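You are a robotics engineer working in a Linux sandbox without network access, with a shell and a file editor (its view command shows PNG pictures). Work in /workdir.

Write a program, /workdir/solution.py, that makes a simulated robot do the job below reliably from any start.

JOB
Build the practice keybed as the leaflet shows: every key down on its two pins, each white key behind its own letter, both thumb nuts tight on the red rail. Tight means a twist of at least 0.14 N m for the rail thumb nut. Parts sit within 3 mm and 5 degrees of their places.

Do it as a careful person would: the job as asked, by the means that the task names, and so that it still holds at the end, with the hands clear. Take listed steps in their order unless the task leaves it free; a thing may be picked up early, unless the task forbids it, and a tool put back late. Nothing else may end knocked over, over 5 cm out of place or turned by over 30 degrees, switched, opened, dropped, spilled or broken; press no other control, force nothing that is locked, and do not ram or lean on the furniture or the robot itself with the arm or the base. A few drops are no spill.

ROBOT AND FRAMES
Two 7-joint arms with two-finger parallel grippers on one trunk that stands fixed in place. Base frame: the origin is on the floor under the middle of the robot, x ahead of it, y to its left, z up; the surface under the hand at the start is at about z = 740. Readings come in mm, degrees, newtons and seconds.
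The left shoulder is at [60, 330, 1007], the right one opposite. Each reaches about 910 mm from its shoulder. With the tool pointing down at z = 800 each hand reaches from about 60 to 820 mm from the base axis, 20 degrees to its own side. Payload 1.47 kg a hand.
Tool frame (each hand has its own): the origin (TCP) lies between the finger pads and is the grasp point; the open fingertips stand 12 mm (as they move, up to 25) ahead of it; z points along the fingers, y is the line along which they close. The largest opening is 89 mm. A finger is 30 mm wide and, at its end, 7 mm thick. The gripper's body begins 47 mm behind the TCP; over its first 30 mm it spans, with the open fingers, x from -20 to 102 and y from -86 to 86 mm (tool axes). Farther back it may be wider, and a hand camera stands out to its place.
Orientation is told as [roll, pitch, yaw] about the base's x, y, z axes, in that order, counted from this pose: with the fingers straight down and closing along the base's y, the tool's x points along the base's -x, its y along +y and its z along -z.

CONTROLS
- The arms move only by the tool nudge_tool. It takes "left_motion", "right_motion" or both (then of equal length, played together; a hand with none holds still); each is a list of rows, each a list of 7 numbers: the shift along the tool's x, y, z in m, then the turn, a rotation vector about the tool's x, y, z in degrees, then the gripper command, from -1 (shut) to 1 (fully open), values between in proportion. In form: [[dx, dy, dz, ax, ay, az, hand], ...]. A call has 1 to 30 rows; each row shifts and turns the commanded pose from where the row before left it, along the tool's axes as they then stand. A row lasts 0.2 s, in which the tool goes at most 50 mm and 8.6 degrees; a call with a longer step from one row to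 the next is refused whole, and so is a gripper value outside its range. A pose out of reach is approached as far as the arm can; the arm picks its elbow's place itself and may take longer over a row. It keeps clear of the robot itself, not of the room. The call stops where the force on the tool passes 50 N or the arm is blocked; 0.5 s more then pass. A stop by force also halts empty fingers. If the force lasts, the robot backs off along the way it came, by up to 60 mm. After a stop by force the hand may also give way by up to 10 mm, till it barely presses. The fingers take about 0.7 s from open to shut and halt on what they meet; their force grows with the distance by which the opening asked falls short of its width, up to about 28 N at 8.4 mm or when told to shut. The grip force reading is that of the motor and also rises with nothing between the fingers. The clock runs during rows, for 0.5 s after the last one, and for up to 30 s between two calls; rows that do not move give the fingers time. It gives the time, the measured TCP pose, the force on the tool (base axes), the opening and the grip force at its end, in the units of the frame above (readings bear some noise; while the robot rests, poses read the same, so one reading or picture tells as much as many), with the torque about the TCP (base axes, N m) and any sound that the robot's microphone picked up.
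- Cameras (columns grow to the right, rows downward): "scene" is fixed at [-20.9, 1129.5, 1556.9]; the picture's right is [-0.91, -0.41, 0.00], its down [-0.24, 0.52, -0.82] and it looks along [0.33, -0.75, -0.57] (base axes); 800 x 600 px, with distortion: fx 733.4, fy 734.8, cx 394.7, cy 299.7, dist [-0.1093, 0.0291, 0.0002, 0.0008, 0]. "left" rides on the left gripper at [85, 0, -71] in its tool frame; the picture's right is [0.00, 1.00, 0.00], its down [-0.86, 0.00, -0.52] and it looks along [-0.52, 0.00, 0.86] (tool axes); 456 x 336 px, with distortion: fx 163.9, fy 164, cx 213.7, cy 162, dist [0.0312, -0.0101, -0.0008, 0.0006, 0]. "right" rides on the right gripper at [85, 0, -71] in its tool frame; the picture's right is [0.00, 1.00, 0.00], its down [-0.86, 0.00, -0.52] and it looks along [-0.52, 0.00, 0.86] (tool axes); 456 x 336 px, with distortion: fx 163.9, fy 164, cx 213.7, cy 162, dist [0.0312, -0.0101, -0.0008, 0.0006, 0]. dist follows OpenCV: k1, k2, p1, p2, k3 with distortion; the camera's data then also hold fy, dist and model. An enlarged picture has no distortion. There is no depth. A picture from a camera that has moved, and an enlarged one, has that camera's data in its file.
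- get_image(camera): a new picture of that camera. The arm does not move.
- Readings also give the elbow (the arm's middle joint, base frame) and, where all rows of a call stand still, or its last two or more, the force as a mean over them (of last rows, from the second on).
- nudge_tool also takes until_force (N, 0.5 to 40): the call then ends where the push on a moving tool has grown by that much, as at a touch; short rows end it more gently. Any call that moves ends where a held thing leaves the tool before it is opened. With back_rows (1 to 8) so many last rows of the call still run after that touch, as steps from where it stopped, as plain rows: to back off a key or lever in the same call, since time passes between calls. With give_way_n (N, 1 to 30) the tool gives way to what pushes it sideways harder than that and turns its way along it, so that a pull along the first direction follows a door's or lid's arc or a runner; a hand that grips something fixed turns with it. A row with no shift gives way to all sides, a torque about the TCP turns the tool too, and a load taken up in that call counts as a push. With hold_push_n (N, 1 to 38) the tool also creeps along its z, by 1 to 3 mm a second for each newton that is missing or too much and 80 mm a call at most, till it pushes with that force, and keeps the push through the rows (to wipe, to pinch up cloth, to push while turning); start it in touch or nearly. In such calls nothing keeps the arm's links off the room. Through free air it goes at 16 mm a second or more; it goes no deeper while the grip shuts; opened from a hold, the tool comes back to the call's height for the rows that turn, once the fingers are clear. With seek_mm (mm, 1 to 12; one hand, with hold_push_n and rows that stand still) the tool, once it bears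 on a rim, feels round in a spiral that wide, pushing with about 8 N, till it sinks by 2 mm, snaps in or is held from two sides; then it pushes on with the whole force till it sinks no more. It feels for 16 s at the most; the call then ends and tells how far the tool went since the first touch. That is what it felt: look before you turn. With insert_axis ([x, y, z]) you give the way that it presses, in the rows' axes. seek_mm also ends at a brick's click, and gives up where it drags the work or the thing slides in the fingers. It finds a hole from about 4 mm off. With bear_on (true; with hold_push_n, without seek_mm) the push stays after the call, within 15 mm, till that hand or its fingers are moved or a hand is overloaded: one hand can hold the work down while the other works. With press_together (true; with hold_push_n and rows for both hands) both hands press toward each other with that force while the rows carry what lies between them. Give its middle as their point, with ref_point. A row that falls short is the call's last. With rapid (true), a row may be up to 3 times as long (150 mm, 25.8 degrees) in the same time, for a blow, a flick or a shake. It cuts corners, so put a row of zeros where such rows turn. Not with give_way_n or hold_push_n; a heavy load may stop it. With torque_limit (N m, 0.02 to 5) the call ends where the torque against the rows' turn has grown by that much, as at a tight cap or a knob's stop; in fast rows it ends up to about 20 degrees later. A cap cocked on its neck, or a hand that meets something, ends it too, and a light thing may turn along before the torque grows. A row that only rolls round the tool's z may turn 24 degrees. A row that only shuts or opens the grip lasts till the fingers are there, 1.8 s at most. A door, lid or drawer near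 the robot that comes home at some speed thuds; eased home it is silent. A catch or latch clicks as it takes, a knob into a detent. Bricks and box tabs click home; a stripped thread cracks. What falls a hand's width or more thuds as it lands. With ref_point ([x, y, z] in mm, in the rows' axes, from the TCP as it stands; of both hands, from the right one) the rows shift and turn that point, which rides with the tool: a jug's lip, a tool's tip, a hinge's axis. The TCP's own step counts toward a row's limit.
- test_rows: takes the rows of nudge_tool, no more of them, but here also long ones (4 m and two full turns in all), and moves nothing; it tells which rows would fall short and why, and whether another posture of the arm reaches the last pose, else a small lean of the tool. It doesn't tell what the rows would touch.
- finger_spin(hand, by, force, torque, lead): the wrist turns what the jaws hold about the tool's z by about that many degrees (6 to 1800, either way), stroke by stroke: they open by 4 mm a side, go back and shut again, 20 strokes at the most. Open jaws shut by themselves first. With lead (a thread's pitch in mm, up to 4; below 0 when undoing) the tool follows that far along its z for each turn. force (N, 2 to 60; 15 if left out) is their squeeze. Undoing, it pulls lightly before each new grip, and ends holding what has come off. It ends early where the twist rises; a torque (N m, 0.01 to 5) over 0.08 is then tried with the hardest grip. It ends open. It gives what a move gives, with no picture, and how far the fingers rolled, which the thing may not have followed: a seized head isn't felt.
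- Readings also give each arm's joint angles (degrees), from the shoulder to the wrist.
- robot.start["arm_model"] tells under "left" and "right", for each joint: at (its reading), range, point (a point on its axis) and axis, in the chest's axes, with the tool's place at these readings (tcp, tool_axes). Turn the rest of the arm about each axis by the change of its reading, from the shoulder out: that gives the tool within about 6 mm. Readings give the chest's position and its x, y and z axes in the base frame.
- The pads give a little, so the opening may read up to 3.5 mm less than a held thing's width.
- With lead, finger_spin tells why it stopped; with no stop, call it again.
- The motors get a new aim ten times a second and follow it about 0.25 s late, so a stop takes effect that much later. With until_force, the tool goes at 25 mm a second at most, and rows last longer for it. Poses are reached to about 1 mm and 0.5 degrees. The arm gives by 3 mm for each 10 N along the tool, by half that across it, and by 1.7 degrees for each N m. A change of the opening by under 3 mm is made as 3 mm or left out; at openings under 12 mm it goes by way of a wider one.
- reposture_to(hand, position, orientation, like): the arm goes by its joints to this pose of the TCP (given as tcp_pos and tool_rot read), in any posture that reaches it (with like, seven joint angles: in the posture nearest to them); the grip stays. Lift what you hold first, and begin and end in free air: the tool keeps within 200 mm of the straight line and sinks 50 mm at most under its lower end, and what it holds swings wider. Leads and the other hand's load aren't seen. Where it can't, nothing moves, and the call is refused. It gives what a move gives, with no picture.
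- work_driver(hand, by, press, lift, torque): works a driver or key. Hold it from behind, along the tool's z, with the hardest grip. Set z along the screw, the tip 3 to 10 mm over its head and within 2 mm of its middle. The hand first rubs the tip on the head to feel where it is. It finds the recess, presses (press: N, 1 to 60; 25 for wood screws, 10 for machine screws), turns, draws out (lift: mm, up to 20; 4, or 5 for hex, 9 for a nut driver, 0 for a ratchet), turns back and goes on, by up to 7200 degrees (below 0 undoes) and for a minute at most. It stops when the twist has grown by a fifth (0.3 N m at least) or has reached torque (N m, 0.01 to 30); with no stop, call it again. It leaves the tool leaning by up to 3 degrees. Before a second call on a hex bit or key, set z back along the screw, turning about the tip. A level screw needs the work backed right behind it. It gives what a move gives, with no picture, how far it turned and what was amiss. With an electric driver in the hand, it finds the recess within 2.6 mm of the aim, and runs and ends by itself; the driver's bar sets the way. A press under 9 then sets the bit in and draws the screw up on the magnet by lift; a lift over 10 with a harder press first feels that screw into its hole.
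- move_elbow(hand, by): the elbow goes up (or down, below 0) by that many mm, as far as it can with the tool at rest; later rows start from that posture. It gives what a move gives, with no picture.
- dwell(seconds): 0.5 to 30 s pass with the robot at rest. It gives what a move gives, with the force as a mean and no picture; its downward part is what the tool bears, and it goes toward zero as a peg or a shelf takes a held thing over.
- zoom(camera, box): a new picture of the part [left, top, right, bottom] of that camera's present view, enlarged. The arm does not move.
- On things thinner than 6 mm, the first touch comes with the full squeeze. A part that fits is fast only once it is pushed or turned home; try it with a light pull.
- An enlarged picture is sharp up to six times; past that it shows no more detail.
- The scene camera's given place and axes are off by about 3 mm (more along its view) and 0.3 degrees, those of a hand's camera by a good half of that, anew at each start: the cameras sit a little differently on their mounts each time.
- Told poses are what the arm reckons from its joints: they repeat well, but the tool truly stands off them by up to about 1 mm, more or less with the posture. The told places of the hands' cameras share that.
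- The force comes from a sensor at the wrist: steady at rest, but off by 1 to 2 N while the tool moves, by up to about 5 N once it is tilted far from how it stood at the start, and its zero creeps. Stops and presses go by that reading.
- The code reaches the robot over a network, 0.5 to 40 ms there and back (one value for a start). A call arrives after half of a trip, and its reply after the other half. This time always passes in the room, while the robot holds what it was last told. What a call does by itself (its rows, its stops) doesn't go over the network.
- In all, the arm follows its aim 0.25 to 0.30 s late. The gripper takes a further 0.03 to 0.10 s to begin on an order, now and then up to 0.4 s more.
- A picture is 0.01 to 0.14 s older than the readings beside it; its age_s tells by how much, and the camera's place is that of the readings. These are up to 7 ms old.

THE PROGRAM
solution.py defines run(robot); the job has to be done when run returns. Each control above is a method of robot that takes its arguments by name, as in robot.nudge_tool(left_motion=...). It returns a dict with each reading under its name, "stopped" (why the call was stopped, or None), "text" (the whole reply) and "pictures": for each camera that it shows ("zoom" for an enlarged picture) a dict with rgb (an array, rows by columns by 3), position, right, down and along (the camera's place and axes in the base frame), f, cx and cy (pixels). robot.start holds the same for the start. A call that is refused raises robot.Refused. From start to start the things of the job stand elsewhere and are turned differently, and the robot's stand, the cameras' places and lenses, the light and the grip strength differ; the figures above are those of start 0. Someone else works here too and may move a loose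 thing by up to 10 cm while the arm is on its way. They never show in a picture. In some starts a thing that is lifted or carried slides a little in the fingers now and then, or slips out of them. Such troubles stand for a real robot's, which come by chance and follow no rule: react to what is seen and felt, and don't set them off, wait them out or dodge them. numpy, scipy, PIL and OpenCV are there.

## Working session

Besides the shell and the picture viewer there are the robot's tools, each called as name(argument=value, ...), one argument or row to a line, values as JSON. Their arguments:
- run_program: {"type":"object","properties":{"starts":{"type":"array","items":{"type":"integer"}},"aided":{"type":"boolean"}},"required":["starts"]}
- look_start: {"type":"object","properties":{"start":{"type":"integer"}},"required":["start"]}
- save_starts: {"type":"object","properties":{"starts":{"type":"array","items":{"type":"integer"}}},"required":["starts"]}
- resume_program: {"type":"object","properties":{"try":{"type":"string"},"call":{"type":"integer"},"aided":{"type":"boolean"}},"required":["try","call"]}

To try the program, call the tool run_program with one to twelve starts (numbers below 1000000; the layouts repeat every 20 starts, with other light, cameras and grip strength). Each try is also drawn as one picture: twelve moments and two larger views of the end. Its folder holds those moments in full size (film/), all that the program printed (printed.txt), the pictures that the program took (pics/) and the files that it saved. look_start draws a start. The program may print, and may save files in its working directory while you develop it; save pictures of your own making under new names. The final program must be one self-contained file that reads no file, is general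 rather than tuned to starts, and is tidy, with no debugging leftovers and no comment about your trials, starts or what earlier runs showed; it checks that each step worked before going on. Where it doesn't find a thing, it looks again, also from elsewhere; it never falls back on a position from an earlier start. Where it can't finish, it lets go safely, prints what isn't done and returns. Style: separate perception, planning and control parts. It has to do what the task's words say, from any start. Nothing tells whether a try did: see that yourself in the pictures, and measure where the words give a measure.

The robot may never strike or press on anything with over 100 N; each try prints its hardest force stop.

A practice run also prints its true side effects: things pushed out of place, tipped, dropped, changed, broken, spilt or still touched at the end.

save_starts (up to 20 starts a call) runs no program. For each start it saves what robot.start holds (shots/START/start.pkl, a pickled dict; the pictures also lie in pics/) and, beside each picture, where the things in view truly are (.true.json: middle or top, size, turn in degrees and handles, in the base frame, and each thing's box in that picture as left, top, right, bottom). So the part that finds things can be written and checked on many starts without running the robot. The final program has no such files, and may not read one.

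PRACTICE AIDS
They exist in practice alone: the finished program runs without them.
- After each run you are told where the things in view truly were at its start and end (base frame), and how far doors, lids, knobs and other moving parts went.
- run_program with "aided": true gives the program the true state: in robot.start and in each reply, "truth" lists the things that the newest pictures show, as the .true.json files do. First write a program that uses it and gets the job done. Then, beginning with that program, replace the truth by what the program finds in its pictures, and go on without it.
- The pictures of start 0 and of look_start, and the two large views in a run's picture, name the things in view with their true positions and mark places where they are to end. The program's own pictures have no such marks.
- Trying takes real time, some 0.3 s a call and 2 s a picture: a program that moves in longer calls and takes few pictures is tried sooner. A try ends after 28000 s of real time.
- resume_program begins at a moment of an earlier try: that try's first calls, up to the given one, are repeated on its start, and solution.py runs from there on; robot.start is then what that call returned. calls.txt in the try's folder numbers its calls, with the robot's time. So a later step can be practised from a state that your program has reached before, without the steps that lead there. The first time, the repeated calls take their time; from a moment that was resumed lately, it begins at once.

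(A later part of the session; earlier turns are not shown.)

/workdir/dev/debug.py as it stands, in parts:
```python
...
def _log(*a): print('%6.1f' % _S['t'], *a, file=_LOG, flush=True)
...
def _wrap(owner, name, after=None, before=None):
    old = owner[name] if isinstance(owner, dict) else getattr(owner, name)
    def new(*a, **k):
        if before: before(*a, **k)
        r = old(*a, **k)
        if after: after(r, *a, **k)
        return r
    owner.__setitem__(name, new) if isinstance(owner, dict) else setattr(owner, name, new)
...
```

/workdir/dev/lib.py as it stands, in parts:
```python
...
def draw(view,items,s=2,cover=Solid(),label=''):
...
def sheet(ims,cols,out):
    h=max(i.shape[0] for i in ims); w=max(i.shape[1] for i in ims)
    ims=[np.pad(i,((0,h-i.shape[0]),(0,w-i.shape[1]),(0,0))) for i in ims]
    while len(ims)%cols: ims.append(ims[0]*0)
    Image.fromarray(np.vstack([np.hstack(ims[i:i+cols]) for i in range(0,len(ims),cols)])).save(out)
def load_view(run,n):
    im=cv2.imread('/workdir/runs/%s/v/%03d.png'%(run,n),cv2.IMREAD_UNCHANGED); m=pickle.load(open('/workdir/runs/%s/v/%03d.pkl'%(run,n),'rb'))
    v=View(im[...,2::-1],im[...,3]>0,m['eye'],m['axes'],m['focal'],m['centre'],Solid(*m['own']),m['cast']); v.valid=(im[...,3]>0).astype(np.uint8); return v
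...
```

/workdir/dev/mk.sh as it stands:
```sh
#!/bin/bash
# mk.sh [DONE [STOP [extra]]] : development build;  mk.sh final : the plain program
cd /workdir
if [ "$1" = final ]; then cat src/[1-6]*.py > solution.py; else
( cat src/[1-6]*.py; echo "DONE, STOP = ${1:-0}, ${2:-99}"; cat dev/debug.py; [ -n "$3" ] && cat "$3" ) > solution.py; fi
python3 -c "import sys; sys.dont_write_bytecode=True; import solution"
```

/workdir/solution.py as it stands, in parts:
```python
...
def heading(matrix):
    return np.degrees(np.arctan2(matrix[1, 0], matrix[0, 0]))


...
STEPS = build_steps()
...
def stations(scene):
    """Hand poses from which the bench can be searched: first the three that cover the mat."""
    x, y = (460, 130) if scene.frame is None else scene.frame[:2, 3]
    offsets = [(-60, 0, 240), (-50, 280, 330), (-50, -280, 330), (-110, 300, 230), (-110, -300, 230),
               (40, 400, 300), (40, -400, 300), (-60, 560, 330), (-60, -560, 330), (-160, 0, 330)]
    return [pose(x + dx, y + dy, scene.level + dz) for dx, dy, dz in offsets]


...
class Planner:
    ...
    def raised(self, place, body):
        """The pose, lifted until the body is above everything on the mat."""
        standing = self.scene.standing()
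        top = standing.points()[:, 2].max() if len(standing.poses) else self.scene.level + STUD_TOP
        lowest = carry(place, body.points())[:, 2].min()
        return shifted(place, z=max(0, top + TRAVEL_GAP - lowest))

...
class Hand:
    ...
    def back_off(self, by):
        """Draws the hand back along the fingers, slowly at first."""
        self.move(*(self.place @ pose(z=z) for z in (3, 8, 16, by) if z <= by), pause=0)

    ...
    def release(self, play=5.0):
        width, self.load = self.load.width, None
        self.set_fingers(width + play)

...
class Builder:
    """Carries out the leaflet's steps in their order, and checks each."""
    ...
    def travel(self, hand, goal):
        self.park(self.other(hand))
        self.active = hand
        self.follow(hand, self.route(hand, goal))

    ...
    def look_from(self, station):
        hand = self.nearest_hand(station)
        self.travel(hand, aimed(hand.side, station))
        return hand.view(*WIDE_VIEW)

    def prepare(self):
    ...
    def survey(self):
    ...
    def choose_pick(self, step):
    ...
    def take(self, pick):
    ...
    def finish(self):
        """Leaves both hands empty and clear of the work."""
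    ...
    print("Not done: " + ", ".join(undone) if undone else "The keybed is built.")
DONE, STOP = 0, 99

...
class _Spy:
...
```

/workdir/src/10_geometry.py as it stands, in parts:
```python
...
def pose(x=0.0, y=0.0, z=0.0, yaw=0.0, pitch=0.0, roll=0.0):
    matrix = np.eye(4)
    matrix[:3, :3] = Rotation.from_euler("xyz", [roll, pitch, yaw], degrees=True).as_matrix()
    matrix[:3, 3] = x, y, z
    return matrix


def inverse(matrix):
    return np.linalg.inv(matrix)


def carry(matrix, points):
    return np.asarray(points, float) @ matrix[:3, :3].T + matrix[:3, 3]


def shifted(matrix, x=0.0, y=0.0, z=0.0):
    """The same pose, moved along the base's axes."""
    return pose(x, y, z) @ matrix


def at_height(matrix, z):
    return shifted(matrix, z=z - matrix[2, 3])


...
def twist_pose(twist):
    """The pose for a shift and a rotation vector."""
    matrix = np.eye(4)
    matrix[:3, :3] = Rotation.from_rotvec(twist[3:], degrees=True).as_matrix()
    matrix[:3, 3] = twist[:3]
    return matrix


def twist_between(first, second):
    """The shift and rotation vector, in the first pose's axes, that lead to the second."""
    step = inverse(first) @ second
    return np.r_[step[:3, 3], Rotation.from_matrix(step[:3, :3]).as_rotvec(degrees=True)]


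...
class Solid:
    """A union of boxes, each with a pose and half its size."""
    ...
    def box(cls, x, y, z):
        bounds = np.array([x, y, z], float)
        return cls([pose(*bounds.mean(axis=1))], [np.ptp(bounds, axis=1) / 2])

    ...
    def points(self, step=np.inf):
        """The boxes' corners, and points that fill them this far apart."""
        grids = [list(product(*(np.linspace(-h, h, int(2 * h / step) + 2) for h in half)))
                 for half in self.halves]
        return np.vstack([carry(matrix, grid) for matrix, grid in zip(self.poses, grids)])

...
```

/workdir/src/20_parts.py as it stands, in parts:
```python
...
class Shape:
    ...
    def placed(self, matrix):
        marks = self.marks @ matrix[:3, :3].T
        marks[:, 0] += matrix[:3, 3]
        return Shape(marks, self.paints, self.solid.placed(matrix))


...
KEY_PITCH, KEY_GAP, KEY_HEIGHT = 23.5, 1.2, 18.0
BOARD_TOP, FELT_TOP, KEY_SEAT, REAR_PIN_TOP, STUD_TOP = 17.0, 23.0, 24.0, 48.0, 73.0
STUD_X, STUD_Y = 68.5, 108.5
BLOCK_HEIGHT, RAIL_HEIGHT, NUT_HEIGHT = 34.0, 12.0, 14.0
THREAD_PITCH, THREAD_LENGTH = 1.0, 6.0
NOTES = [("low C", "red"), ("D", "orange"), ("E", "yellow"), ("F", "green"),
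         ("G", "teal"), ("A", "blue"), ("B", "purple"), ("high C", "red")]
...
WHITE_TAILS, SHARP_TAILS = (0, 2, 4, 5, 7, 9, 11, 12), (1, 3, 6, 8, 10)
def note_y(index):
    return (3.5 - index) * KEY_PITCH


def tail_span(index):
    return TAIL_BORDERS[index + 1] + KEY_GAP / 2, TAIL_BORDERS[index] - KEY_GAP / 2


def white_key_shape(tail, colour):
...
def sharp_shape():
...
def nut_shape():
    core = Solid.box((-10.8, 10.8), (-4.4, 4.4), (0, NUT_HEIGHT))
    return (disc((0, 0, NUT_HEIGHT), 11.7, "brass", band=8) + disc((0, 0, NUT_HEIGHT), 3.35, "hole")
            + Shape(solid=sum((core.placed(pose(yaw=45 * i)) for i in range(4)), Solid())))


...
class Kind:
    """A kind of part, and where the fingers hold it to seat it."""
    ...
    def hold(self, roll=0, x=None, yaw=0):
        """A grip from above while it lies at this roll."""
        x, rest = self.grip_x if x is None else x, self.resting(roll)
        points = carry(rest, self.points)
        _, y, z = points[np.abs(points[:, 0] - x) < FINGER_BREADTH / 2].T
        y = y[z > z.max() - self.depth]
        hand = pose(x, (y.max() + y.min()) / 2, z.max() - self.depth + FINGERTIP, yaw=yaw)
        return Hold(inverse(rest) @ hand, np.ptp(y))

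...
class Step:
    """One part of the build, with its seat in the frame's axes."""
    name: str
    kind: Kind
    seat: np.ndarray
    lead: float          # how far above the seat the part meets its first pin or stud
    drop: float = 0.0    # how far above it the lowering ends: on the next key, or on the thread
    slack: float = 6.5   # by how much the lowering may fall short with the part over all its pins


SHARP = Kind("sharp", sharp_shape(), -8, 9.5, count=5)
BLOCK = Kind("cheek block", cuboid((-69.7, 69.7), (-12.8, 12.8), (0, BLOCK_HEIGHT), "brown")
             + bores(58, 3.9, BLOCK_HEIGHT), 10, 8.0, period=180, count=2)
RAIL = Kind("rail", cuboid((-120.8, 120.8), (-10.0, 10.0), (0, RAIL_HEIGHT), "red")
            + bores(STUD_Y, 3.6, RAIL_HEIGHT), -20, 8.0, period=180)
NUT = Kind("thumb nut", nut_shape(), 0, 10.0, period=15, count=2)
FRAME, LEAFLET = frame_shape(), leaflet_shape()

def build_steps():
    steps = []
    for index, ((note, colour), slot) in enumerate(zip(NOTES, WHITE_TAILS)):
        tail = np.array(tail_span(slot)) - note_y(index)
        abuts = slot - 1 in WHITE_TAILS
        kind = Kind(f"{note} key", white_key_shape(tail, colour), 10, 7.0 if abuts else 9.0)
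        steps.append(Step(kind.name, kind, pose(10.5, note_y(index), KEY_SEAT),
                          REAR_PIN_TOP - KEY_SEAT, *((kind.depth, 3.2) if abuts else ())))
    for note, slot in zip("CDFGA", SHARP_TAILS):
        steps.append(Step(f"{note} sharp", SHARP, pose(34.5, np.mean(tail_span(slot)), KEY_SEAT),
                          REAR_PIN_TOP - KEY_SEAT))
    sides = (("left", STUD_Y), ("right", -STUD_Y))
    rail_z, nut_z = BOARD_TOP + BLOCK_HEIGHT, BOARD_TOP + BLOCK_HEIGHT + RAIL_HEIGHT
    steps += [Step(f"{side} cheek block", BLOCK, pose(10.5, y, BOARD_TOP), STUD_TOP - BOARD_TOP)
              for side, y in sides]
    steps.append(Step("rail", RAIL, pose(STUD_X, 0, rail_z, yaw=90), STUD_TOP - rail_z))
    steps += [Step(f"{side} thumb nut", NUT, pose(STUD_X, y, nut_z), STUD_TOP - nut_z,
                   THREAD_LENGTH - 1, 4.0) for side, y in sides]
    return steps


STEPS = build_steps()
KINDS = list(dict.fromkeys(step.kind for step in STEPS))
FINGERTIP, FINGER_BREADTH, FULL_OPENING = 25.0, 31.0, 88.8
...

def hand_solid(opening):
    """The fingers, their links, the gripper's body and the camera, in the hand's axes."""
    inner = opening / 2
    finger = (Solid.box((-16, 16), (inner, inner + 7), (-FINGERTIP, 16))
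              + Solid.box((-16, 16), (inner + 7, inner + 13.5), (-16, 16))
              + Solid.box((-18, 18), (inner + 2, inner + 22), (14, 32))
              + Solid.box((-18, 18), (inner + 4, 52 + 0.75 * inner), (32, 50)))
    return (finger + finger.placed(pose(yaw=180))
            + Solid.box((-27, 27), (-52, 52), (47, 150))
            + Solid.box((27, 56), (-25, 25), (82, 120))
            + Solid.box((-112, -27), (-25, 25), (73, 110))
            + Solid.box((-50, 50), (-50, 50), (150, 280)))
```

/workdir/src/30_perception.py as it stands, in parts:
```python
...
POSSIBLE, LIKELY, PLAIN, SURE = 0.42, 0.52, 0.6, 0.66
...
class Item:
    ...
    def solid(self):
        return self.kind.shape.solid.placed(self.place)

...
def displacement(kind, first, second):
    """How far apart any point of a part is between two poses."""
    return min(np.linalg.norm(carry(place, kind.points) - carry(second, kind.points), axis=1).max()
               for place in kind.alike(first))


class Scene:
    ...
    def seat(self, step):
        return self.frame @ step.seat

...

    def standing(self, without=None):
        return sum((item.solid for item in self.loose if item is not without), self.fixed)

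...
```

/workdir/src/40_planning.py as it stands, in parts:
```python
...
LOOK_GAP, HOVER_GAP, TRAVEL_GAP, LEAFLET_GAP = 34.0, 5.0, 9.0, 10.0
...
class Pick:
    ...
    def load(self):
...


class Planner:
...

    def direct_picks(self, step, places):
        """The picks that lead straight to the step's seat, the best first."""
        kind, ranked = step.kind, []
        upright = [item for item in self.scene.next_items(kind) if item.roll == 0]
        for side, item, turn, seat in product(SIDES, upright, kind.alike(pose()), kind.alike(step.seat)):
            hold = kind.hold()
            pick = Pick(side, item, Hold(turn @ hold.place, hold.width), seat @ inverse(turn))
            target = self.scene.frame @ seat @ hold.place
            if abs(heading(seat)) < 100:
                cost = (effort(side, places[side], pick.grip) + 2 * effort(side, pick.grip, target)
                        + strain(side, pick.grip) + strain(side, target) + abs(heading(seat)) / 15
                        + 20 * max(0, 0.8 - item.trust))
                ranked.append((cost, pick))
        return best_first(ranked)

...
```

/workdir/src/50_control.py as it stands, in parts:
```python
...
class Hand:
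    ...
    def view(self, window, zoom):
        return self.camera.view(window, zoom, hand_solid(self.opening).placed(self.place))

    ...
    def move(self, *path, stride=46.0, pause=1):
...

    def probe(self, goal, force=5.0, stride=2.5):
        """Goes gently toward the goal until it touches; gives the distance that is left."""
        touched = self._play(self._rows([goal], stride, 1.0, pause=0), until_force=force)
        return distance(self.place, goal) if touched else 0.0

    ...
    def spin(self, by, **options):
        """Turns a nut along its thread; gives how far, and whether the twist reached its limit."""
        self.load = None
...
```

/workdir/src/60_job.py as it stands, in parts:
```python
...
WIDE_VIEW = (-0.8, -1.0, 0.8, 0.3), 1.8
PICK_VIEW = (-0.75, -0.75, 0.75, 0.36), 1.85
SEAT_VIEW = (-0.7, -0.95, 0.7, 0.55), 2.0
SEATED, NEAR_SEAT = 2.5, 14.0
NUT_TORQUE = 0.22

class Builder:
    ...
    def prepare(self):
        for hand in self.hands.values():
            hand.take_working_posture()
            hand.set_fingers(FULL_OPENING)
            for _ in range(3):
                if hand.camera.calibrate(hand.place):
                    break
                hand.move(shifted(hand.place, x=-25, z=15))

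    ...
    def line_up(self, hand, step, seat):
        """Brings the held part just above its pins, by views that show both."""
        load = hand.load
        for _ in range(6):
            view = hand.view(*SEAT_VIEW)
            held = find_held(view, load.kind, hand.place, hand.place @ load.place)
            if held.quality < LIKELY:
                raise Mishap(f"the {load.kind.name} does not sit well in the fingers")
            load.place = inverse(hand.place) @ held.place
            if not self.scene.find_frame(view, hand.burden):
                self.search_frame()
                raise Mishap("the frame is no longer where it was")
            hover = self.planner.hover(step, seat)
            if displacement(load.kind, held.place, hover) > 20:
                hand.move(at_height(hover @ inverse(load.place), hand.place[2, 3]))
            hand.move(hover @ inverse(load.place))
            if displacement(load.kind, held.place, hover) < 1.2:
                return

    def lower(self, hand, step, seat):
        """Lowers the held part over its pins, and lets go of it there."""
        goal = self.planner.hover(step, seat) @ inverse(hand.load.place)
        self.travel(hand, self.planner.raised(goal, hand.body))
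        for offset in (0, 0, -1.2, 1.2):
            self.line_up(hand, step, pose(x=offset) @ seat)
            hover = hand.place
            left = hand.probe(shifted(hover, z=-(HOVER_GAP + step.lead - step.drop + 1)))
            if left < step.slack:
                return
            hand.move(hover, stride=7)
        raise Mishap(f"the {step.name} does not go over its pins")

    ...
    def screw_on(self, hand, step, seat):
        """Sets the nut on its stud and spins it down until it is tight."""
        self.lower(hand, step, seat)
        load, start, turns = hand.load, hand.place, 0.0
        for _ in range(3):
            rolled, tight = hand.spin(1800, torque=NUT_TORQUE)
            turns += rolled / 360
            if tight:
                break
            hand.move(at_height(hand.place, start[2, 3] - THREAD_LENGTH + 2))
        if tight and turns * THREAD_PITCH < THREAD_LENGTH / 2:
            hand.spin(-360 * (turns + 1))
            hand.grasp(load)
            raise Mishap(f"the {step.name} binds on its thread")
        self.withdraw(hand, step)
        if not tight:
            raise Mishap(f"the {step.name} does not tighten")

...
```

```bash
cd /workdir && python3 - <<'EOF'
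import re
def sub(path, old, new, count=1):
    s = open(path).read(); assert s.count(old) >= 1, (path, old); open(path, 'w').write(s.replace(old, new) if count == 0 else s.replace(old, new, count))
p = 'src/20_parts.py'
sub(p, '''        y = y[z > z.max() - self.depth]
        hand = pose(x, (y.max() + y.min()) / 2, z.max() - self.depth + FINGERTIP, yaw=yaw)
''', '''        tips = max(z.max() - self.depth, 2.5)
        y = y[z > tips]
        hand = pose(x, (y.max() + y.min()) / 2, tips + FINGERTIP, yaw=yaw)
''')
sub(p, '''    drop: float = 0.0    # how far above it the lowering ends: on the next key, or on the thread
    slack: float = 6.5   # by how much the lowering may fall short with the part over all its pins
''', '''    floor: float         # the height on the frame down to which there is room for the fingertips
''')
sub(p, 'sharp_shape(), -8, 9.5, count=5', 'sharp_shape(), -4, 14.0, count=5')
sub(p, 'BLOCK_HEIGHT), 10, 8.0, period=180', 'BLOCK_HEIGHT), 0, 12.0, period=180')
sub(p, 'RAIL_HEIGHT), -20, 8.0, period=180', 'RAIL_HEIGHT), -15, 9.5, period=180')
sub(p, 'nut_shape(), 0, 10.0,', 'nut_shape(), 0, 10.5,')
s = open(p).read()
a, b = s.index('def build_steps'), s.index('STEPS = build_steps()')
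s = s[:a] + '''def build_steps():
    steps, key_lead, key_top = [], REAR_PIN_TOP - KEY_SEAT, KEY_SEAT + KEY_HEIGHT
    for index, ((note, colour), slot) in enumerate(zip(NOTES, WHITE_TAILS)):
        shape = white_key_shape(np.array(tail_span(slot)) - note_y(index), colour)
        # A key whose tail abuts the one before is held by its top: a finger lands on that one.
        depth, floor = (7.0, key_top - 1) if slot - 1 in WHITE_TAILS else (13.0, FRONT_PIN_TOP + 1.8)
        steps.append(Step(f"{note} key", Kind(f"{note} key", shape, -4, depth),
                          pose(10.5, note_y(index), KEY_SEAT), key_lead, floor))
    steps += [Step(f"{note} sharp", SHARP, pose(34.5, np.mean(tail_span(slot)), KEY_SEAT),
                   key_lead, key_top + 1) for note, slot in zip("CDFGA", SHARP_TAILS)]
    sides = (("left", STUD_Y), ("right", -STUD_Y))
    rail_z, nut_z = BOARD_TOP + BLOCK_HEIGHT, BOARD_TOP + BLOCK_HEIGHT + RAIL_HEIGHT
    steps += [Step(f"{side} cheek block", BLOCK, pose(10.5, y, BOARD_TOP),
                   STUD_TOP - BOARD_TOP, key_top + 2) for side, y in sides]
    steps.append(Step("rail", RAIL, pose(STUD_X, 0, rail_z, yaw=90), STUD_TOP - rail_z, rail_z + 2.2))
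    steps += [Step(f"{side} thumb nut", NUT, pose(STUD_X, y, nut_z), STUD_TOP - nut_z,
                   nut_z + THREAD_LENGTH + 2) for side, y in sides]
    return steps


''' + s[b:]
s = s.replace('''BOARD_TOP, FELT_TOP, KEY_SEAT, REAR_PIN_TOP, STUD_TOP = 17.0, 23.0, 24.0, 48.0, 73.0
''', '''BOARD_TOP, FELT_TOP, KEY_SEAT = 17.0, 23.0, 24.0
FRONT_PIN_TOP, REAR_PIN_TOP, STUD_TOP = 33.5, 48.0, 73.0
''')
s = s.replace('''def hand_solid(opening):
    """The fingers, their links, the gripper's body and the camera, in the hand's axes."""''', '''def gripper_solid(opening):
    """The fingers, their links, the gripper's body and the wrist, in the hand's axes."""''')
s = s.replace('''            + Solid.box((-112, -27), (-25, 25), (73, 110))
            + Solid.box((-50, 50), (-50, 50), (150, 280)))
''', '''            + Solid.box((-50, 50), (-50, 50), (150, 280)))


def hand_solid(opening):
    """The gripper with its camera."""
    return Solid.box((-112, -27), (-25, 25), (73, 110)) + gripper_solid(opening)
''')
open(p, 'w').write(s)

p = 'src/40_planning.py'
sub(p, '''    def direct_picks(''', '''    def descent(self, step, load, hand):
        """How far the hand may go down: till its load is seated, or its fingers have no more room."""
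        above = inverse(self.scene.frame) @ hand
        tips = carry(above, gripper_solid(load.width).points())[:, 2].min()
        return min(self.scene.height(step, hand @ load.place) + 1, tips - step.floor)

    def direct_picks(''')

p = 'src/30_perception.py'
sub(p, '''    def standing(self, without=None):''', '''    def height(self, step, place):
        """How far a pose is above the step's seat."""
        return (inverse(self.seat(step)) @ place)[2, 3]

    def standing(self, without=None):''')

p = 'src/50_control.py'
sub(p, "zoom, hand_solid(self.opening).placed(self.place))", "zoom, gripper_solid(self.opening).placed(self.place))")
sub(p, '''    def probe(self''', '''    def settle(self, goal):
        """Repeats small corrections, against the play of the joints, till the load is plumb over the goal."""
        corners = self.load.solid.points()
        for tolerance in np.linspace(0.4, 0.8, 10):
            aside = (carry(goal, corners) - carry(self.place, corners))[:, :2]
            if np.linalg.norm(aside, axis=1).max() < tolerance:
                return
            self.move(self.place @ twist_pose(0.6 * twist_between(self.place, goal)), pause=0)

    def probe(self''')

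p = 'src/60_job.py'
sub(p, '''PICK_VIEW = (-0.75, -0.75, 0.75, 0.36), 1.85
SEAT_VIEW = (-0.7, -0.95, 0.7, 0.55), 2.0
SEATED, NEAR_SEAT = 2.5, 14.0
''', '''CLOSE_VIEW = (-0.7, -0.95, 0.7, 0.55), 2.0
SEATED, ON_ITS_PINS, NEAR_SEAT = 2.5, 8.3, 14.0
''')
sub(p, 'PICK_VIEW', 'CLOSE_VIEW', 0); sub(p, 'SEAT_VIEW', 'CLOSE_VIEW', 0)
sub(p, "if held.quality < LIKELY:", "if held.quality < POSSIBLE:")
sub(p, '''            if displacement(load.kind, held.place, hover) > 20:
                hand.move(at_height(hover @ inverse(load.place), hand.place[2, 3]))
            hand.move(hover @ inverse(load.place))
            if displacement(load.kind, held.place, hover) < 1.2:
                return
''', '''            goal, miss = hover @ inverse(load.place), displacement(load.kind, held.place, hover)
            if miss < 2.5:
                return hand.settle(goal)
            hand.move(*([at_height(goal, hand.place[2, 3])] if miss > 20 else []), goal)
''')
sub(p, '''            left = hand.probe(shifted(hover, z=-(HOVER_GAP + step.lead - step.drop + 1)))
            if left < step.slack:
                return
''', '''            left = hand.probe(shifted(hover, z=-self.planner.descent(step, hand.load, hover)))
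            if left < 2 or self.scene.height(step, hand.place @ hand.load.place) < ON_ITS_PINS:
                return
''')
sub(p, '''        for _ in range(3):
            rolled, tight = hand.spin(1800, torque=NUT_TORQUE)''', '''        for _ in range(5):
            rolled, tight = hand.spin(1200, torque=NUT_TORQUE)''')
sub(p, '''            hand.move(at_height(hand.place, start[2, 3] - THREAD_LENGTH + 2))
''', '''            hand.move(at_height(hand.place, max(hand.place[2, 3], start[2, 3] - THREAD_LENGTH + 2)))
''')
EOF
cat >> dev/debug.py <<'EOF'
_wrap(Hand, 'settle', lambda r, h, g: _log(' settled in %d' % (_S['calls'] - _S['c0']), twist_between(g, h.place)), lambda h, g: _S.update(c0=_S['calls']))
EOF
cat shots/4/pics/*scene*.true.json | head -c 900; ls shots/4/pics; python3 - <<'EOF'
import pickle
d=pickle.load(open('/workdir/runs/006_start0/data.pkl','rb')); print(d['truth'][:2], d['truth'][-1])
EOF
```

```text
{"time_s": 0.0, "things": [{"name": "key frame", "centre": [420.0, 173.0, 788.0], "size": [248.0, 168.0, 73.0], "yaw": -91.0, "tilt": 0, "foot_top_z": [752.0, 825.0], "box": [282, 208, 453, 344]}, {"name": "low c piano key", "centre": [319.0, 404.0, 761.0], "size": [22.0, 140.0, 18.0], "yaw": -95.0, "tilt": 0, "foot_top_z": [752.0, 770.0], "box": [292, 363, 383, 424]}, {"name": "d piano key", "centre": [313.0, -168.0, 761.0], "size": [22.0, 140.0, 18.0], "yaw": -90.0, "tilt": 0, "foot_top_z": [752.0, 770.0], "box": [482, 197, 514, 217]}, {"name": "e piano key", "centre": [315.0, 0.0, 761.0], "size": [22.0, 140.0, 18.0], "yaw": -94.0, "tilt": 0, "foot_top_z": [752.0, 770.0], "box": [441, 232, 516, 272]}, {"name": "f piano key", "centre": [487.0, -58.0, 761.0], "size": [22.0, 140.0, 18.0], "yaw": -87.0, "tilt": 0, "foot_top_z": [752.0, 770.0], "box": [375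, 198, 445, 227]}, {"name": "g pian000_left.json
000_left.png
000_left.true.json
000_right.json
000_right.png
000_right.true.json
000_scene.json
000_scene.png
000_scene.true.json
[{'name': 'key frame', 'centre': [413.0, 75.0, 788.0], 'size': [248.0, 168.0, 73.0], 'yaw': -90.0, 'tilt': 0, 'foot_top_z': [752.0, 825.0]}, {'name': 'low c piano key', 'centre': [310.0, 305.0, 761.0], 'size': [22.0, 140.0, 18.0], 'yaw': -94.0, 'tilt': 0, 'foot_top_z': [752.0, 770.0]}] {'name': 'cheek block', 'centre': [450.0, -309.0, 769.0], 'size': [26.0, 140.0, 34.0], 'yaw': -3.0, 'tilt': 10, 'foot_top_z': [740.0, 797.0]}
```

```bash
cd /workdir && cat > dev/x_drop.py <<'EOF'
_normal = run
def run(robot):
    fr = [t for t in robot.start['truth'] if t['name'] == 'key frame'][0]['centre']
    if abs(fr[0] - 420) < 2 and abs(fr[1] - 173) < 2: return _normal(robot)
    _S['t0'] = _time.time(); spy = _Spy(robot); b = Builder(spy); b.prepare(); b.survey()
    F = b.scene.frame; rng = np.random.default_rng(3); data = []
    # step index, drop place relative to the frame (None: near its own spot), pitch, roll
    plan = [(0, (10, 85), 0, 0), (1, None, 20, 0), (2, None, 0, 0), (3, (5, 10), 10, 0), (4, None, 40, 10), (5, (-20, -70), 0, 0), (6, None, 10, 25),
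            (8, None, 0, 0), (9, None, 30, 0), (10, (30, 45), 0, 0), (11, None, 10, 20), (16, None, 0, 10), (15, (-60, -30), 0, 0), (13, None, 15, 0)]
    for i, at, pitch, roll in plan:
        step = STEPS[i]
        try:
            pick = b.choose_pick(step); hand = b.hands[pick.side]; b.take(pick)
            g = hand.place
            if at: goal = F @ pose(*at, 30, yaw=rng.normal() * 8 + (90 if i == 15 else 0))
            else: goal = pose(g[0, 3] + rng.normal() * 15, g[1, 3] + np.sign(F[1, 3] - g[1, 3]) * rng.uniform(15, 60), 800, yaw=heading(g) + rng.normal() * 12)
            goal = b.planner.raised(goal @ pose(pitch=-pitch, roll=roll), hand.body)
            b.travel(hand, goal); hand.release(play=20); hand.back_off(20)
        except Mishap as m: continue
        views = []
        for st in (pose(goal[0, 3] - 30, goal[1, 3], b.scene.level + 230), pose(goal[0, 3], goal[1, 3], b.scene.level + 130)):
            views.append(b.look_from(st).n); T = _S['truth']
        data.append(dict(kind=step.kind.name, views=views, truth=T, goal=goal, frame=F, loose=[(x.kind.name, x.place, x.trust) for x in b.scene.loose]))
        _pickle.dump(data, open('drops.pkl', 'wb'))
    views = [b.look_from(st).n for st in stations(b.scene)[:3]]
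    data.append(dict(kind=None, views=views, truth=_S['truth'], frame=F, loose=[(x.kind.name, x.place, x.trust) for x in b.scene.loose]))
    _pickle.dump(data, open('drops.pkl', 'wb')); b.finish()
EOF
dev/mk.sh 0 99 dev/x_drop.py && sed -i 's/^DONE, STOP = 0, 99/DONE, STOP = 0, 16/' solution.py
```

```text
(no output)
```

run_program(
  starts=[4,41],
  aided=true,
)

```text
start 4: the program ran to its end; ended at 466 s after 399 calls; force stops 0; side effects: none; picture: runs/016_start4/film.png
truly, at the start (base frame, mm): key frame middle [420.0, 173.0, 788.0], turned -91.0 degrees; low c piano key middle [319.0, 404.0, 761.0], turned -95.0 degrees; d piano key middle [313.0, -168.0, 761.0], turned -90.0 degrees; e piano key middle [315.0, 0.0, 761.0], turned -94.0 degrees; f piano key middle [487.0, -58.0, 761.0], turned -87.0 degrees; g piano key middle [319.0, 348.0, 761.0], turned -91.0 degrees; a piano key middle [492.0, 402.0, 761.0], turned -95.0 degrees; b piano key middle [296.0, 519.0, 761.0], turned 92.0 degrees; high c piano key middle [313.0, -112.0, 761.0], turned -92.0 degrees; sharp piano key middle [492.0, 346.0, 766.0], turned -90.0 degrees; sharp piano key middle [320.0, 460.0, 766.0], turned -89.0 degrees; sharp piano key middle [493.0, 458.0, 766.0], turned -92.0 degrees; sharp piano key middle [314.0, -56.0, 766.0], turned -91.0 degrees; sharp piano key middle [488.0, -2.0, 766.0], turned -90.0 degrees; cheek block middle [578.0, 555.0, 769.0], turned 122.0 degrees; cheek block middle [513.0, -179.0, 769.0], turned -98.0 degrees
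truly, at the end (base frame, mm): key frame middle [420.0, 173.0, 788.0], turned -91.0 degrees; low c piano key middle [431.0, 254.0, 785.0], turned -91.0 degrees; d piano key middle [431.0, 231.0, 785.0], turned -91.0 degrees; e piano key middle [430.0, 208.0, 785.0], turned -91.0 degrees; f piano key middle [430.0, 185.0, 785.0], turned -91.0 degrees; g piano key middle [430.0, 161.0, 785.0], turned -91.0 degrees; a piano key middle [429.0, 137.0, 785.0], turned -91.0 degrees; b piano key middle [429.0, 114.0, 785.0], turned -91.0 degrees; high c piano key middle [428.0, 90.0, 785.0], turned -90.0 degrees; sharp piano key middle [455.0, 245.0, 790.0], turned -90.0 degrees; sharp piano key middle [453.0, 122.0, 790.0], turned -91.0 degrees; sharp piano key middle [454.0, 175.0, 790.0], turned -91.0 degrees; sharp piano key middle [452.0, 149.0, 790.0], turned -91.0 degrees; sharp piano key middle [455.0, 217.0, 790.0], turned -91.0 degrees; cheek block middle [431.0, 281.0, 786.0], turned 89.0 degrees; cheek block middle [428.0, 64.0, 786.0], turned -90.0 degrees
The keybed is built.

start 41: the program ran to its end; ended at 305 s after 327 calls; force stops 0; side effects: none; picture: runs/016_start41/film.png
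truly, at the start (base frame, mm): key frame middle [515.0, 78.0, 788.0], turned -90.0 degrees; low c piano key middle [410.0, 307.0, 761.0], turned -94.0 degrees; d piano key middle [415.0, -265.0, 761.0], turned -89.0 degrees; e piano key middle [413.0, -97.0, 761.0], turned -93.0 degrees; f piano key middle [587.0, -151.0, 761.0], turned -86.0 degrees; g piano key middle [410.0, 251.0, 761.0], turned -90.0 degrees; a piano key middle [583.0, 309.0, 761.0], turned -94.0 degrees; b piano key middle [409.0, 419.0, 761.0], turned -89.0 degrees; high c piano key middle [414.0, -209.0, 761.0], turned -91.0 degrees; sharp piano key middle [583.0, 253.0, 766.0], turned -89.0 degrees; sharp piano key middle [409.0, 363.0, 766.0], turned -88.0 degrees; sharp piano key middle [582.0, 365.0, 766.0], turned -91.0 degrees; sharp piano key middle [414.0, -153.0, 766.0], turned -90.0 degrees; sharp piano key middle [586.0, -95.0, 766.0], turned -89.0 degrees; cheek block middle [582.0, 421.0, 769.0], turned -90.0 degrees; cheek block middle [671.0, -263.0, 769.0], turned 107.0 degrees
truly, at the end (base frame, mm): key frame middle [515.0, 78.0, 788.0], turned -90.0 degrees; low c piano key middle [524.0, 155.0, 799.0], turned -84.0 degrees; d piano key middle [388.0, -217.0, 779.0], turned -97.0 degrees; e piano key middle [399.0, -79.0, 763.0], turned 176.0 degrees; f piano key middle [528.0, 80.0, 798.0], turned -84.0 degrees; g piano key middle [458.0, 261.0, 762.0], turned 11.0 degrees; a piano key middle [491.0, 15.0, 791.0], turned -80.0 degrees; b piano key middle [421.0, 392.0, 761.0], turned -16.0 degrees; high c piano key middle [414.0, -209.0, 761.0], turned -91.0 degrees; sharp piano key middle [578.0, 224.0, 766.0], turned -91.0 degrees; sharp piano key middle [409.0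, 363.0, 766.0], turned -88.0 degrees; sharp piano key middle [639.0, 320.0, 758.0], turned -90.0 degrees; sharp piano key middle [414.0, -153.0, 766.0], turned -90.0 degrees; sharp piano key middle [600.0, -61.0, 766.0], turned -86.0 degrees; cheek block middle [597.0, 372.0, 769.0], turned -97.0 degrees; cheek block middle [671.0, -263.0, 769.0], turned 107.0 degrees
```

```bash
cd /workdir; grep -v "frame True\|item True\|grasp" runs/016_start4/log.txt | cut -c1-170; echo; grep "MISHAP\|==\|stopped" runs/016_start41/log.txt | cut -c1-200
```

```text
   0.8 calib left True [2.04 0.76 2.78]
   1.9 calib right True [-0.03  1.06 -1.35]
   9.4  v4 parts False  missing ['low C key', 'D key', 'B key', 'high C key', 'sharp', 'cheek block', 'thumb nut']
  17.4  v5 parts False  missing ['D key', 'high C key', 'sharp', 'cheek block', 'thumb nut']
  27.4  v6 parts False  missing []
  27.4 leaflet (210.5 -0.1 127.8 | 0.1 27.2 0.1) q0.91 s0.33
  27.4 == low C key  (call 26, real 65)
  35.5  pick left direct (317.0 408.3 781.6 | -0.0 0.0 -5.0) open 31
  41.7  probe left 0.0 (317.6 408.3 781.9 | 0.2 0.2 -4.9) [0.0, -0.5, -0.1] #33
  47.1  v8 held 0.90 (431.4 253.0 833.8 | -0.1 -0.1 -1.2) diff (-0.7 -0.7 0.2 | 0.1 -0.1 -0.2)
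  49.1  v9 held 0.92 (431.3 254.3 805.4 | -0.1 -0.1 -1.2) diff (0.3 0.3 0.3 | 0.0 -0.0 -0.0)
  51.5  settled in 2 [ 0.02  0.24  0.45 -0.07 -0.05  0.2 ]
  54.3  probe left 0.0 (428.2 259.0 811.2 | -0.1 0.0 -0.5) [-0.3, -0.3, -0.4] #44
  56.9  v10 seated 1.00 (0.2 -0.4 -0.3 | -0.0 0.1 -0.2) d0.9
  56.9 == D key  (call 48, real 110)
  56.9  pick left direct (309.5 -169.2 781.6 | 0.0 0.0 0.4) open 31
  65.4  probe left 0.0 (310.3 -169.4 782.1 | 0.4 0.0 0.1) [-0.2, -0.3, -0.1] #54
  71.7  v12 held 0.58 (430.1 231.1 833.2 | -0.3 -0.2 -0.7) diff (-0.2 -0.5 0.5 | 0.0 -0.1 -0.2)
  74.0  v13 held 0.73 (431.1 230.6 805.2 | -0.3 -0.2 -1.2) diff (0.0 0.3 -0.0 | -0.0 -0.0 0.0)
  75.7  settled in 1 [-0.02 -0.13  0.39  0.23  0.05 -0.23]
  78.5  probe left 0.0 (427.4 231.1 812.2 | 0.1 0.2 -1.0) [-0.3, -0.1, -0.6] #64
  81.1  v14 seated 0.97 (0.2 -0.1 -0.3 | -0.0 0.1 -0.1) d0.5
  81.1 == E key  (call 68, real 157)
  81.1  pick left direct (311.2 -4.7 781.7 | -0.1 0.0 -4.0) open 31
  88.1  probe left 0.0 (311.6 -5.1 781.7 | -0.3 -0.2 -3.7) [-0.1, -0.2, 0.0] #74
  93.7  v16 held 0.79 (431.5 206.6 834.6 | 0.5 -0.0 -1.3) diff (0.1 -0.2 0.1 | 0.0 0.1 -0.2)
  96.0  v17 held 0.83 (431.2 207.1 805.2 | -0.4 0.2 -0.8) diff (-0.4 -0.0 0.4 | 0.0 0.0 -0.1)
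  99.6  settled in 3 [-0.03 -0.18 -0.02 -0.18  0.13  0.19]
 102.2  probe left 0.0 (426.4 203.1 811.8 | -0.4 0.1 -0.6) [-0.2, -0.4, -0.6] #86
 104.8  v18 seated 0.98 (-0.6 0.4 -0.1 | -0.0 -0.0 0.0) d0.7
 104.8 == F key  (call 90, real 203)
 104.8  pick left direct (483.3 -54.3 787.7 | -0.0 0.0 3.4) open 30
 111.6  probe left 0.0 (484.1 -53.1 787.4 | 0.0 0.4 3.1) [-0.1, 0.0, -0.6] #96
 117.3  v20 held 0.85 (431.0 183.2 833.1 | -0.7 0.3 -1.1) diff (-0.3 -0.3 -0.5 | -0.0 0.1 -0.1)
 119.7  v21 held 0.92 (431.1 184.3 804.7 | -0.1 0.1 -1.1) diff (0.0 -0.2 -0.1 | -0.0 0.1 -0.0)
 125.4  settled in 5 [-0.46 -0.11  0.43  0.04 -0.6   0.38]
 128.2  probe left 0.0 (426.9 189.2 819.0 | 0.0 -0.6 -0.6) [-0.7, 0.4, 2.4] #110
 130.8  v22 seated 0.97 (0.3 0.4 -0.1 | -0.0 0.0 0.0) d0.6
 130.8 == G key  (call 114, real 249)
 130.8  pick left direct (315.8 349.2 781.7 | -0.0 0.0 -1.0) open 30
 137.8  probe left 0.0 (316.0 348.6 782.0 | -0.4 -0.2 -1.0) [0.1, -0.1, -0.3] #120
 143.0  v24 held 0.90 (430.3 159.4 833.4 | -0.2 0.3 -1.1) diff (-0.2 -0.5 -0.2 | 0.0 0.1 -0.1)
 145.3  v25 held 0.92 (430.6 160.7 804.8 | -0.1 0.5 -1.1) diff (0.0 0.1 0.2 | -0.0 0.1 -0.1)
 146.9  settled in 1 [ 0.35  0.15  0.27  0.14  0.36 -0.05]
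 149.8  probe left 0.0 (427.0 162.3 811.1 | -0.5 0.0 -0.9) [0.2, -0.6, -0.4] #130
 152.4  v26 seated 1.00 (0.0 0.0 0.1 | -0.0 -0.0 0.0) d0.1
 152.4 == A key  (call 134, real 289)
 152.4  pick left direct (489.5 399.1 781.8 | -0.0 -0.0 -5.0) open 30
 159.4  probe left 0.0 (489.2 399.0 781.3 | -0.1 0.1 -5.0) [-0.3, -0.2, -0.3] #140
 164.9  v28 held 0.87 (430.0 135.9 834.7 | -0.2 0.4 -1.2) diff (-0.3 -0.4 0.7 | 0.0 0.1 -0.2)
 167.4  v29 held 0.90 (429.8 137.5 805.4 | -0.1 0.2 -0.8) diff (-0.1 0.2 0.1 | -0.0 0.1 0.1)
 171.0  settled in 3 [-0.26  0.02 -0.34  0.02  0.11  0.14]
 173.6  probe left 0.0 (426.3 135.6 812.6 | -0.1 0.0 -0.6) [-0.1, -0.3, -0.7] #152
 176.2  v30 seated 0.98 (0.0 0.2 -0.1 | -0.0 -0.0 0.0) d0.3
 176.2 == B key  (call 156, real 323)
 176.2  pick left direct (301.5 523.7 781.6 | 0.0 -0.0 -178.4) open 30
 187.3  probe left 0.0 (298.9 524.1 781.3 | 0.3 0.1 -178.7) [0.1, -0.4, -0.7] #162
 197.3  v32 held 0.88 (431.2 113.1 833.2 | 0.2 -0.1 -0.8) diff (0.7 -0.6 1.1 | 0.0 -0.1 -0.1)
 199.9  v33 held 0.88 (429.4 112.9 805.3 | -0.4 0.3 -1.3) diff (-0.1 0.3 0.1 | -0.1 0.0 0.0)
 205.7  settled in 5 [-0.48  0.31  0.26 -0.15 -0.17  0.08]
 208.3  probe left 0.0 (425.2 109.2 812.1 | -0.1 0.0 -0.7) [-0.1, -0.7, -0.9] #177
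 210.9  v34 seated 1.00 (0.4 0.1 -0.2 | -0.0 0.0 -0.1) d0.5
 210.9 == high C key  (call 181, real 370)
 210.9  pick left direct (310.0 -113.0 787.7 | -0.0 -0.0 -1.6) open 40
 217.8  probe left 0.0 (310.1 -112.3 787.1 | 0.3 -0.2 -1.8) [-0.1, -0.5, -0.6] #187
 223.4  v36 held 0.89 (430.1 89.6 833.7 | -0.3 0.6 -1.2) diff (0.2 -0.1 0.3 | -0.0 0.1 -0.2)
 225.6  v37 held 0.94 (430.1 89.7 804.9 | -0.1 0.2 -1.1) diff (0.1 -0.2 0.3 | -0.0 0.0 0.0)
 236.3  settled in 10 [-0.07  0.56 -0.74  0.03  0.09 -0.28]
 238.9  probe left 0.0 (425.0 90.6 819.1 | -0.1 0.1 -1.1) [-0.4, -0.5, 0.2] #206
 241.5  v38 seated 0.98 (-0.4 -0.0 -0.4 | 0.0 0.1 0.1) d0.7
 241.5 == C sharp  (call 210, real 415)
 241.5  pick left direct (488.8 344.4 791.5 | 0.0 0.0 -0.1) open 19
 248.7  probe left 0.0 (488.2 345.5 792.1 | -0.4 -0.2 0.1) [0.3, -0.6, -0.6] #216
 253.6  v40 held 0.79 (456.6 244.4 833.5 | -0.1 0.4 -0.7) diff (-0.2 -0.4 -0.7 | 0.0 0.1 -0.1)
 256.1  v41 held 0.78 (455.8 244.0 804.0 | -0.5 0.2 -1.2) diff (0.3 0.2 0.1 | 0.0 0.1 -0.0)
 263.0  settled in 6 [ 0.31 -0.29  0.31  0.37 -0.03 -0.36]
 266.0  probe left 0.0 (451.8 244.7 819.6 | 0.2 -0.1 -1.1) [-0.4, -0.3, -0.6] #231
 268.9  v42 seated 0.87 (0.3 -0.0 0.2 | -0.0 -0.0 -0.3) d0.5
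 268.9 == D sharp  (call 235, real 458)
 268.9  pick left direct (484.1 -3.2 791.5 | -0.0 0.0 0.6) open 24
 276.4  probe left 0.0 (484.5 -2.5 790.8 | 0.0 0.2 0.1) [-0.2, -0.3, -0.4] #241
 281.7  v44 held 0.65 (455.0 216.3 833.0 | -0.4 -0.1 -1.1) diff (-0.5 -0.1 0.3 | 0.0 -0.0 -0.2)
 284.3  v45 held 0.73 (455.4 215.7 804.8 | 0.0 0.2 -1.1) diff (-0.1 -0.2 0.1 | 0.0 -0.0 -0.0)
 291.4  settled in 6 [-0.23  0.38 -0.22  0.13  0.14 -0.06]
 294.2  probe left 0.0 (451.8 216.6 819.6 | 0.0 0.2 -0.9) [0.0, -0.6, -0.6] #256
 296.8  v46 seated 0.86 (0.2 -0.2 0.2 | 0.0 -0.0 0.1) d0.4
 296.8 == F sharp  (call 260, real 506)
 296.8  pick left direct (490.7 456.5 791.4 | 0.0 0.0 -2.0) open 30
 304.3  probe left 0.0 (490.1 457.4 791.9 | -0.0 -0.2 -1.9) [-0.1, -0.1, -0.1] #266
 310.2  v48 held 0.59 (453.4 174.4 833.5 | -0.3 -0.4 -1.5) diff (-0.2 -0.1 0.1 | 0.0 -0.0 -0.3)
 312.8  v49 held 0.70 (454.3 175.5 804.5 | 0.0 0.4 -0.8) diff (0.1 -0.3 0.1 | -0.0 -0.0 0.1)
 315.8  settled in 2 [-0.49  0.18 -0.14 -0.03 -0.45  0.17]
 318.6  probe left 0.0 (450.7 175.5 820.3 | -0.2 -0.3 -0.6) [-0.4, -0.5, -0.6] #277
 321.2  v50 seated 0.85 (0.3 -0.1 0.3 | -0.0 -0.0 -0.2) d0.5
 321.2 == G sharp  (call 281, real 548)
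 321.2  pick left direct (310.9 -57.1 791.5 | -0.0 0.0 -0.5) open 30
 328.7  probe left 0.0 (311.8 -56.4 791.2 | -0.1 0.1 -1.1) [-0.5, 0.1, -0.5] #287
 334.2  v52 held 0.65 (452.4 148.6 833.9 | -0.0 0.2 -1.0) diff (-1.1 -0.3 -0.1 | 0.0 -0.0 -0.2)
 336.7  v53 held 0.63 (454.2 148.4 804.5 | -0.4 -0.0 -1.0) diff (-0.1 -0.0 0.2 | -0.0 -0.0 0.0)
 339.7  settled in 2 [-0.33 -0.1  -0.02  0.17 -0.01  0.03]
 342.5  probe left 0.0 (452.0 148.3 819.5 | -0.4 0.1 -0.8) [-2.0, -0.1, -1.3] #298
 345.1  v54 seated 0.82 (0.5 0.1 0.2 | -0.0 -0.0 -0.1) d0.6
 345.1 == A sharp  (call 302, real 589)
 345.1  pick left direct (317.7 459.2 791.5 | 0.0 0.0 1.0) open 30
 353.0  probe left 0.0 (317.0 459.3 792.1 | 0.2 -0.1 0.8) [-0.1, -0.3, -0.5] #308
 358.9  v56 held 0.64 (454.7 121.0 832.0 | 0.3 0.3 -1.2) diff (0.3 -0.2 -0.4 | 0.0 0.1 -0.3)
 361.5  v57 held 0.60 (453.6 121.4 804.4 | -0.4 0.5 -1.2) diff (0.1 -0.1 -0.2 | -0.0 0.0 -0.1)
 363.4  settled in 1 [-0.18  0.09 -0.26 -0.04  0.04  0.17]
 366.2  probe left 0.0 (450.1 122.0 819.5 | -0.1 0.0 -0.4) [-0.9, -0.2, -0.9] #318
 368.8  v58 seated 0.88 (-0.1 -0.3 0.3 | 0.0 -0.0 0.3) d0.7
 368.8 == left cheek block  (call 322, real 633)
 368.8  pick left direct (578.1 557.1 800.5 | -6.3 5.5 31.7) open 44
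 376.9  probe left 0.0 (579.6 560.1 797.5 | -7.5 5.7 31.2) [-0.2, 0.0, -0.3] #328
 382.6  v60 held 0.92 (433.6 279.8 833.1 | -0.3 -0.2 -0.8) diff (-0.3 -0.1 -0.4 | 0.1 -0.1 -0.1)
 384.4  v61 held 0.93 (432.2 280.5 830.3 | 0.2 0.1 -1.3) diff (-0.0 -0.1 -0.1 | 0.0 -0.0 0.0)
 389.2  settled in 4 [ 0.18  0.07 -0.02  0.12  0.08  0.2 ]
 394.6  probe left 0.0 (432.4 280.4 820.0 | 0.0 -0.2 -0.8) [-1.3, 0.3, -1.5] #341
 397.2  v62 seated 1.00 (0.1 -0.3 0.2 | 0.0 -0.0 0.1) d0.5
 397.2 == right cheek block  (call 345, real 690)
 400.6  pick right direct (514.3 -179.5 798.7 | 0.0 0.0 -8.7) open 44
 407.4  probe left 0.0 (514.7 -179.1 797.9 | 0.2 0.1 -8.5) [0.2, -0.2, 0.0] #352
 413.0  v64 held 0.92 (429.1 63.5 834.3 | 0.0 -0.1 178.5) diff (0.3 0.3 0.3 | 0.0 0.0 -0.1)
 415.0  v65 held 0.89 (430.0 63.4 830.5 | 0.1 -0.0 179.4) diff (-0.1 0.1 0.2 | 0.1 0.0 -0.0)
 420.0  settled in 4 [-0.32 -0.29 -0.33  0.01 -0.19  0.06]
 425.4  probe left 0.0 (429.2 63.9 821.2 | -0.1 0.0 -0.4) [0.2, -0.1, -1.0] #365
 428.0  v66 seated 0.93 (-0.9 -0.1 -0.0 | -0.0 0.1 0.5) d1.2
 428.0 == rail  (call 369, real 748)
 432.7  pick left direct (271.1 159.4 779.3 | -0.0 -0.0 89.1) open 38
 439.4  probe left 0.0 (269.4 159.9 778.5 | 0.1 -0.2 88.9) [-0.1, 0.0, -0.4] #376
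 444.9  v68 held 0.85 (488.0 171.4 834.5 | -0.0 0.3 89.3) diff (-0.7 0.3 -0.1 | -0.0 -0.0 -0.0)
 447.0  v69 held 0.79 (487.6 173.7 830.0 | 0.2 -0.1 89.3) diff (-0.0 -0.2 -0.1 | 0.0 -0.0 0.0)
 456.9  settled in 9 [ 0.45  0.22 -0.29  0.13 -0.05 -0.18]
 459.9  probe left 0.0 (487.4 158.4 830.2 | 0.3 0.1 88.8) [0.2, -1.3, 1.7] #394
 462.4  v70 seated 0.94 (-0.3 -0.4 0.2 | 0.0 -0.1 -0.2) d0.9
 466.2 end, real 811 {'nudge_tool': (237, 566), 'zoom': (146, 163), 'test_rows': (16, 15)}

 212.1 MISHAP the fingers met something at the sharp #224
```

```bash
cd /workdir && cat > /tmp/d1.py <<'EOF'
exec(open('/workdir/dev/lib.py').read())
run='016_start41'; D=pickle.load(open('runs/%s/drops.pkl'%run,'rb')); ims=[]
for d in D[:-1]:
    v=load_view(run,d['views'][1]); ims.append(draw(v,[],s=0.85,label='%s v%d'%(d['kind'],d['views'][1])))
    print(d['kind'],d['views'],[(t['name'][:6],t['centre'],t['yaw'],t['tilt']) for t in d['truth'] if np.linalg.norm(np.array(t['centre'][:2])-d['goal'][:2,3])<70 and t['name'].startswith(d['kind'].split()[0].lower())])
sheet(ims,4,'/tmp/o.png')
EOF
python3 /tmp/d1.py
```

```text
low C key [8, 9] [('low c ', [524.0, 155.0, 799.0], -85.0, 34)]
D key [11, 12] [('d pian', [388.0, -217.0, 779.0], -97.0, 0)]
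E key [14, 15] [('e pian', [399.0, -79.0, 763.0], 176.0, 90)]
F key [17, 18] [('f pian', [529.0, 80.0, 797.0], -83.0, 34)]
G key [20, 21] [('g pian', [458.0, 261.0, 762.0], 11.0, 90)]
A key [23, 24] [('a pian', [494.0, 15.0, 785.0], -80.0, 0)]
B key [26, 27] [('b pian', [421.0, 392.0, 761.0], -16.0, 90)]
sharp [29, 30] [('sharp ', [578.0, 224.0, 766.0], -91.0, 0)]
sharp [32, 33] [('sharp ', [639.0, 339.0, 766.0], -89.0, 0)]
sharp [36, 37] [('sharp ', [600.0, -61.0, 766.0], -86.0, 0)]
thumb nut [39, 40] []
rail [42, 43] []
cheek block [45, 46] [('cheek ', [597.0, 372.0, 769.0], -97.0, 0)]
```

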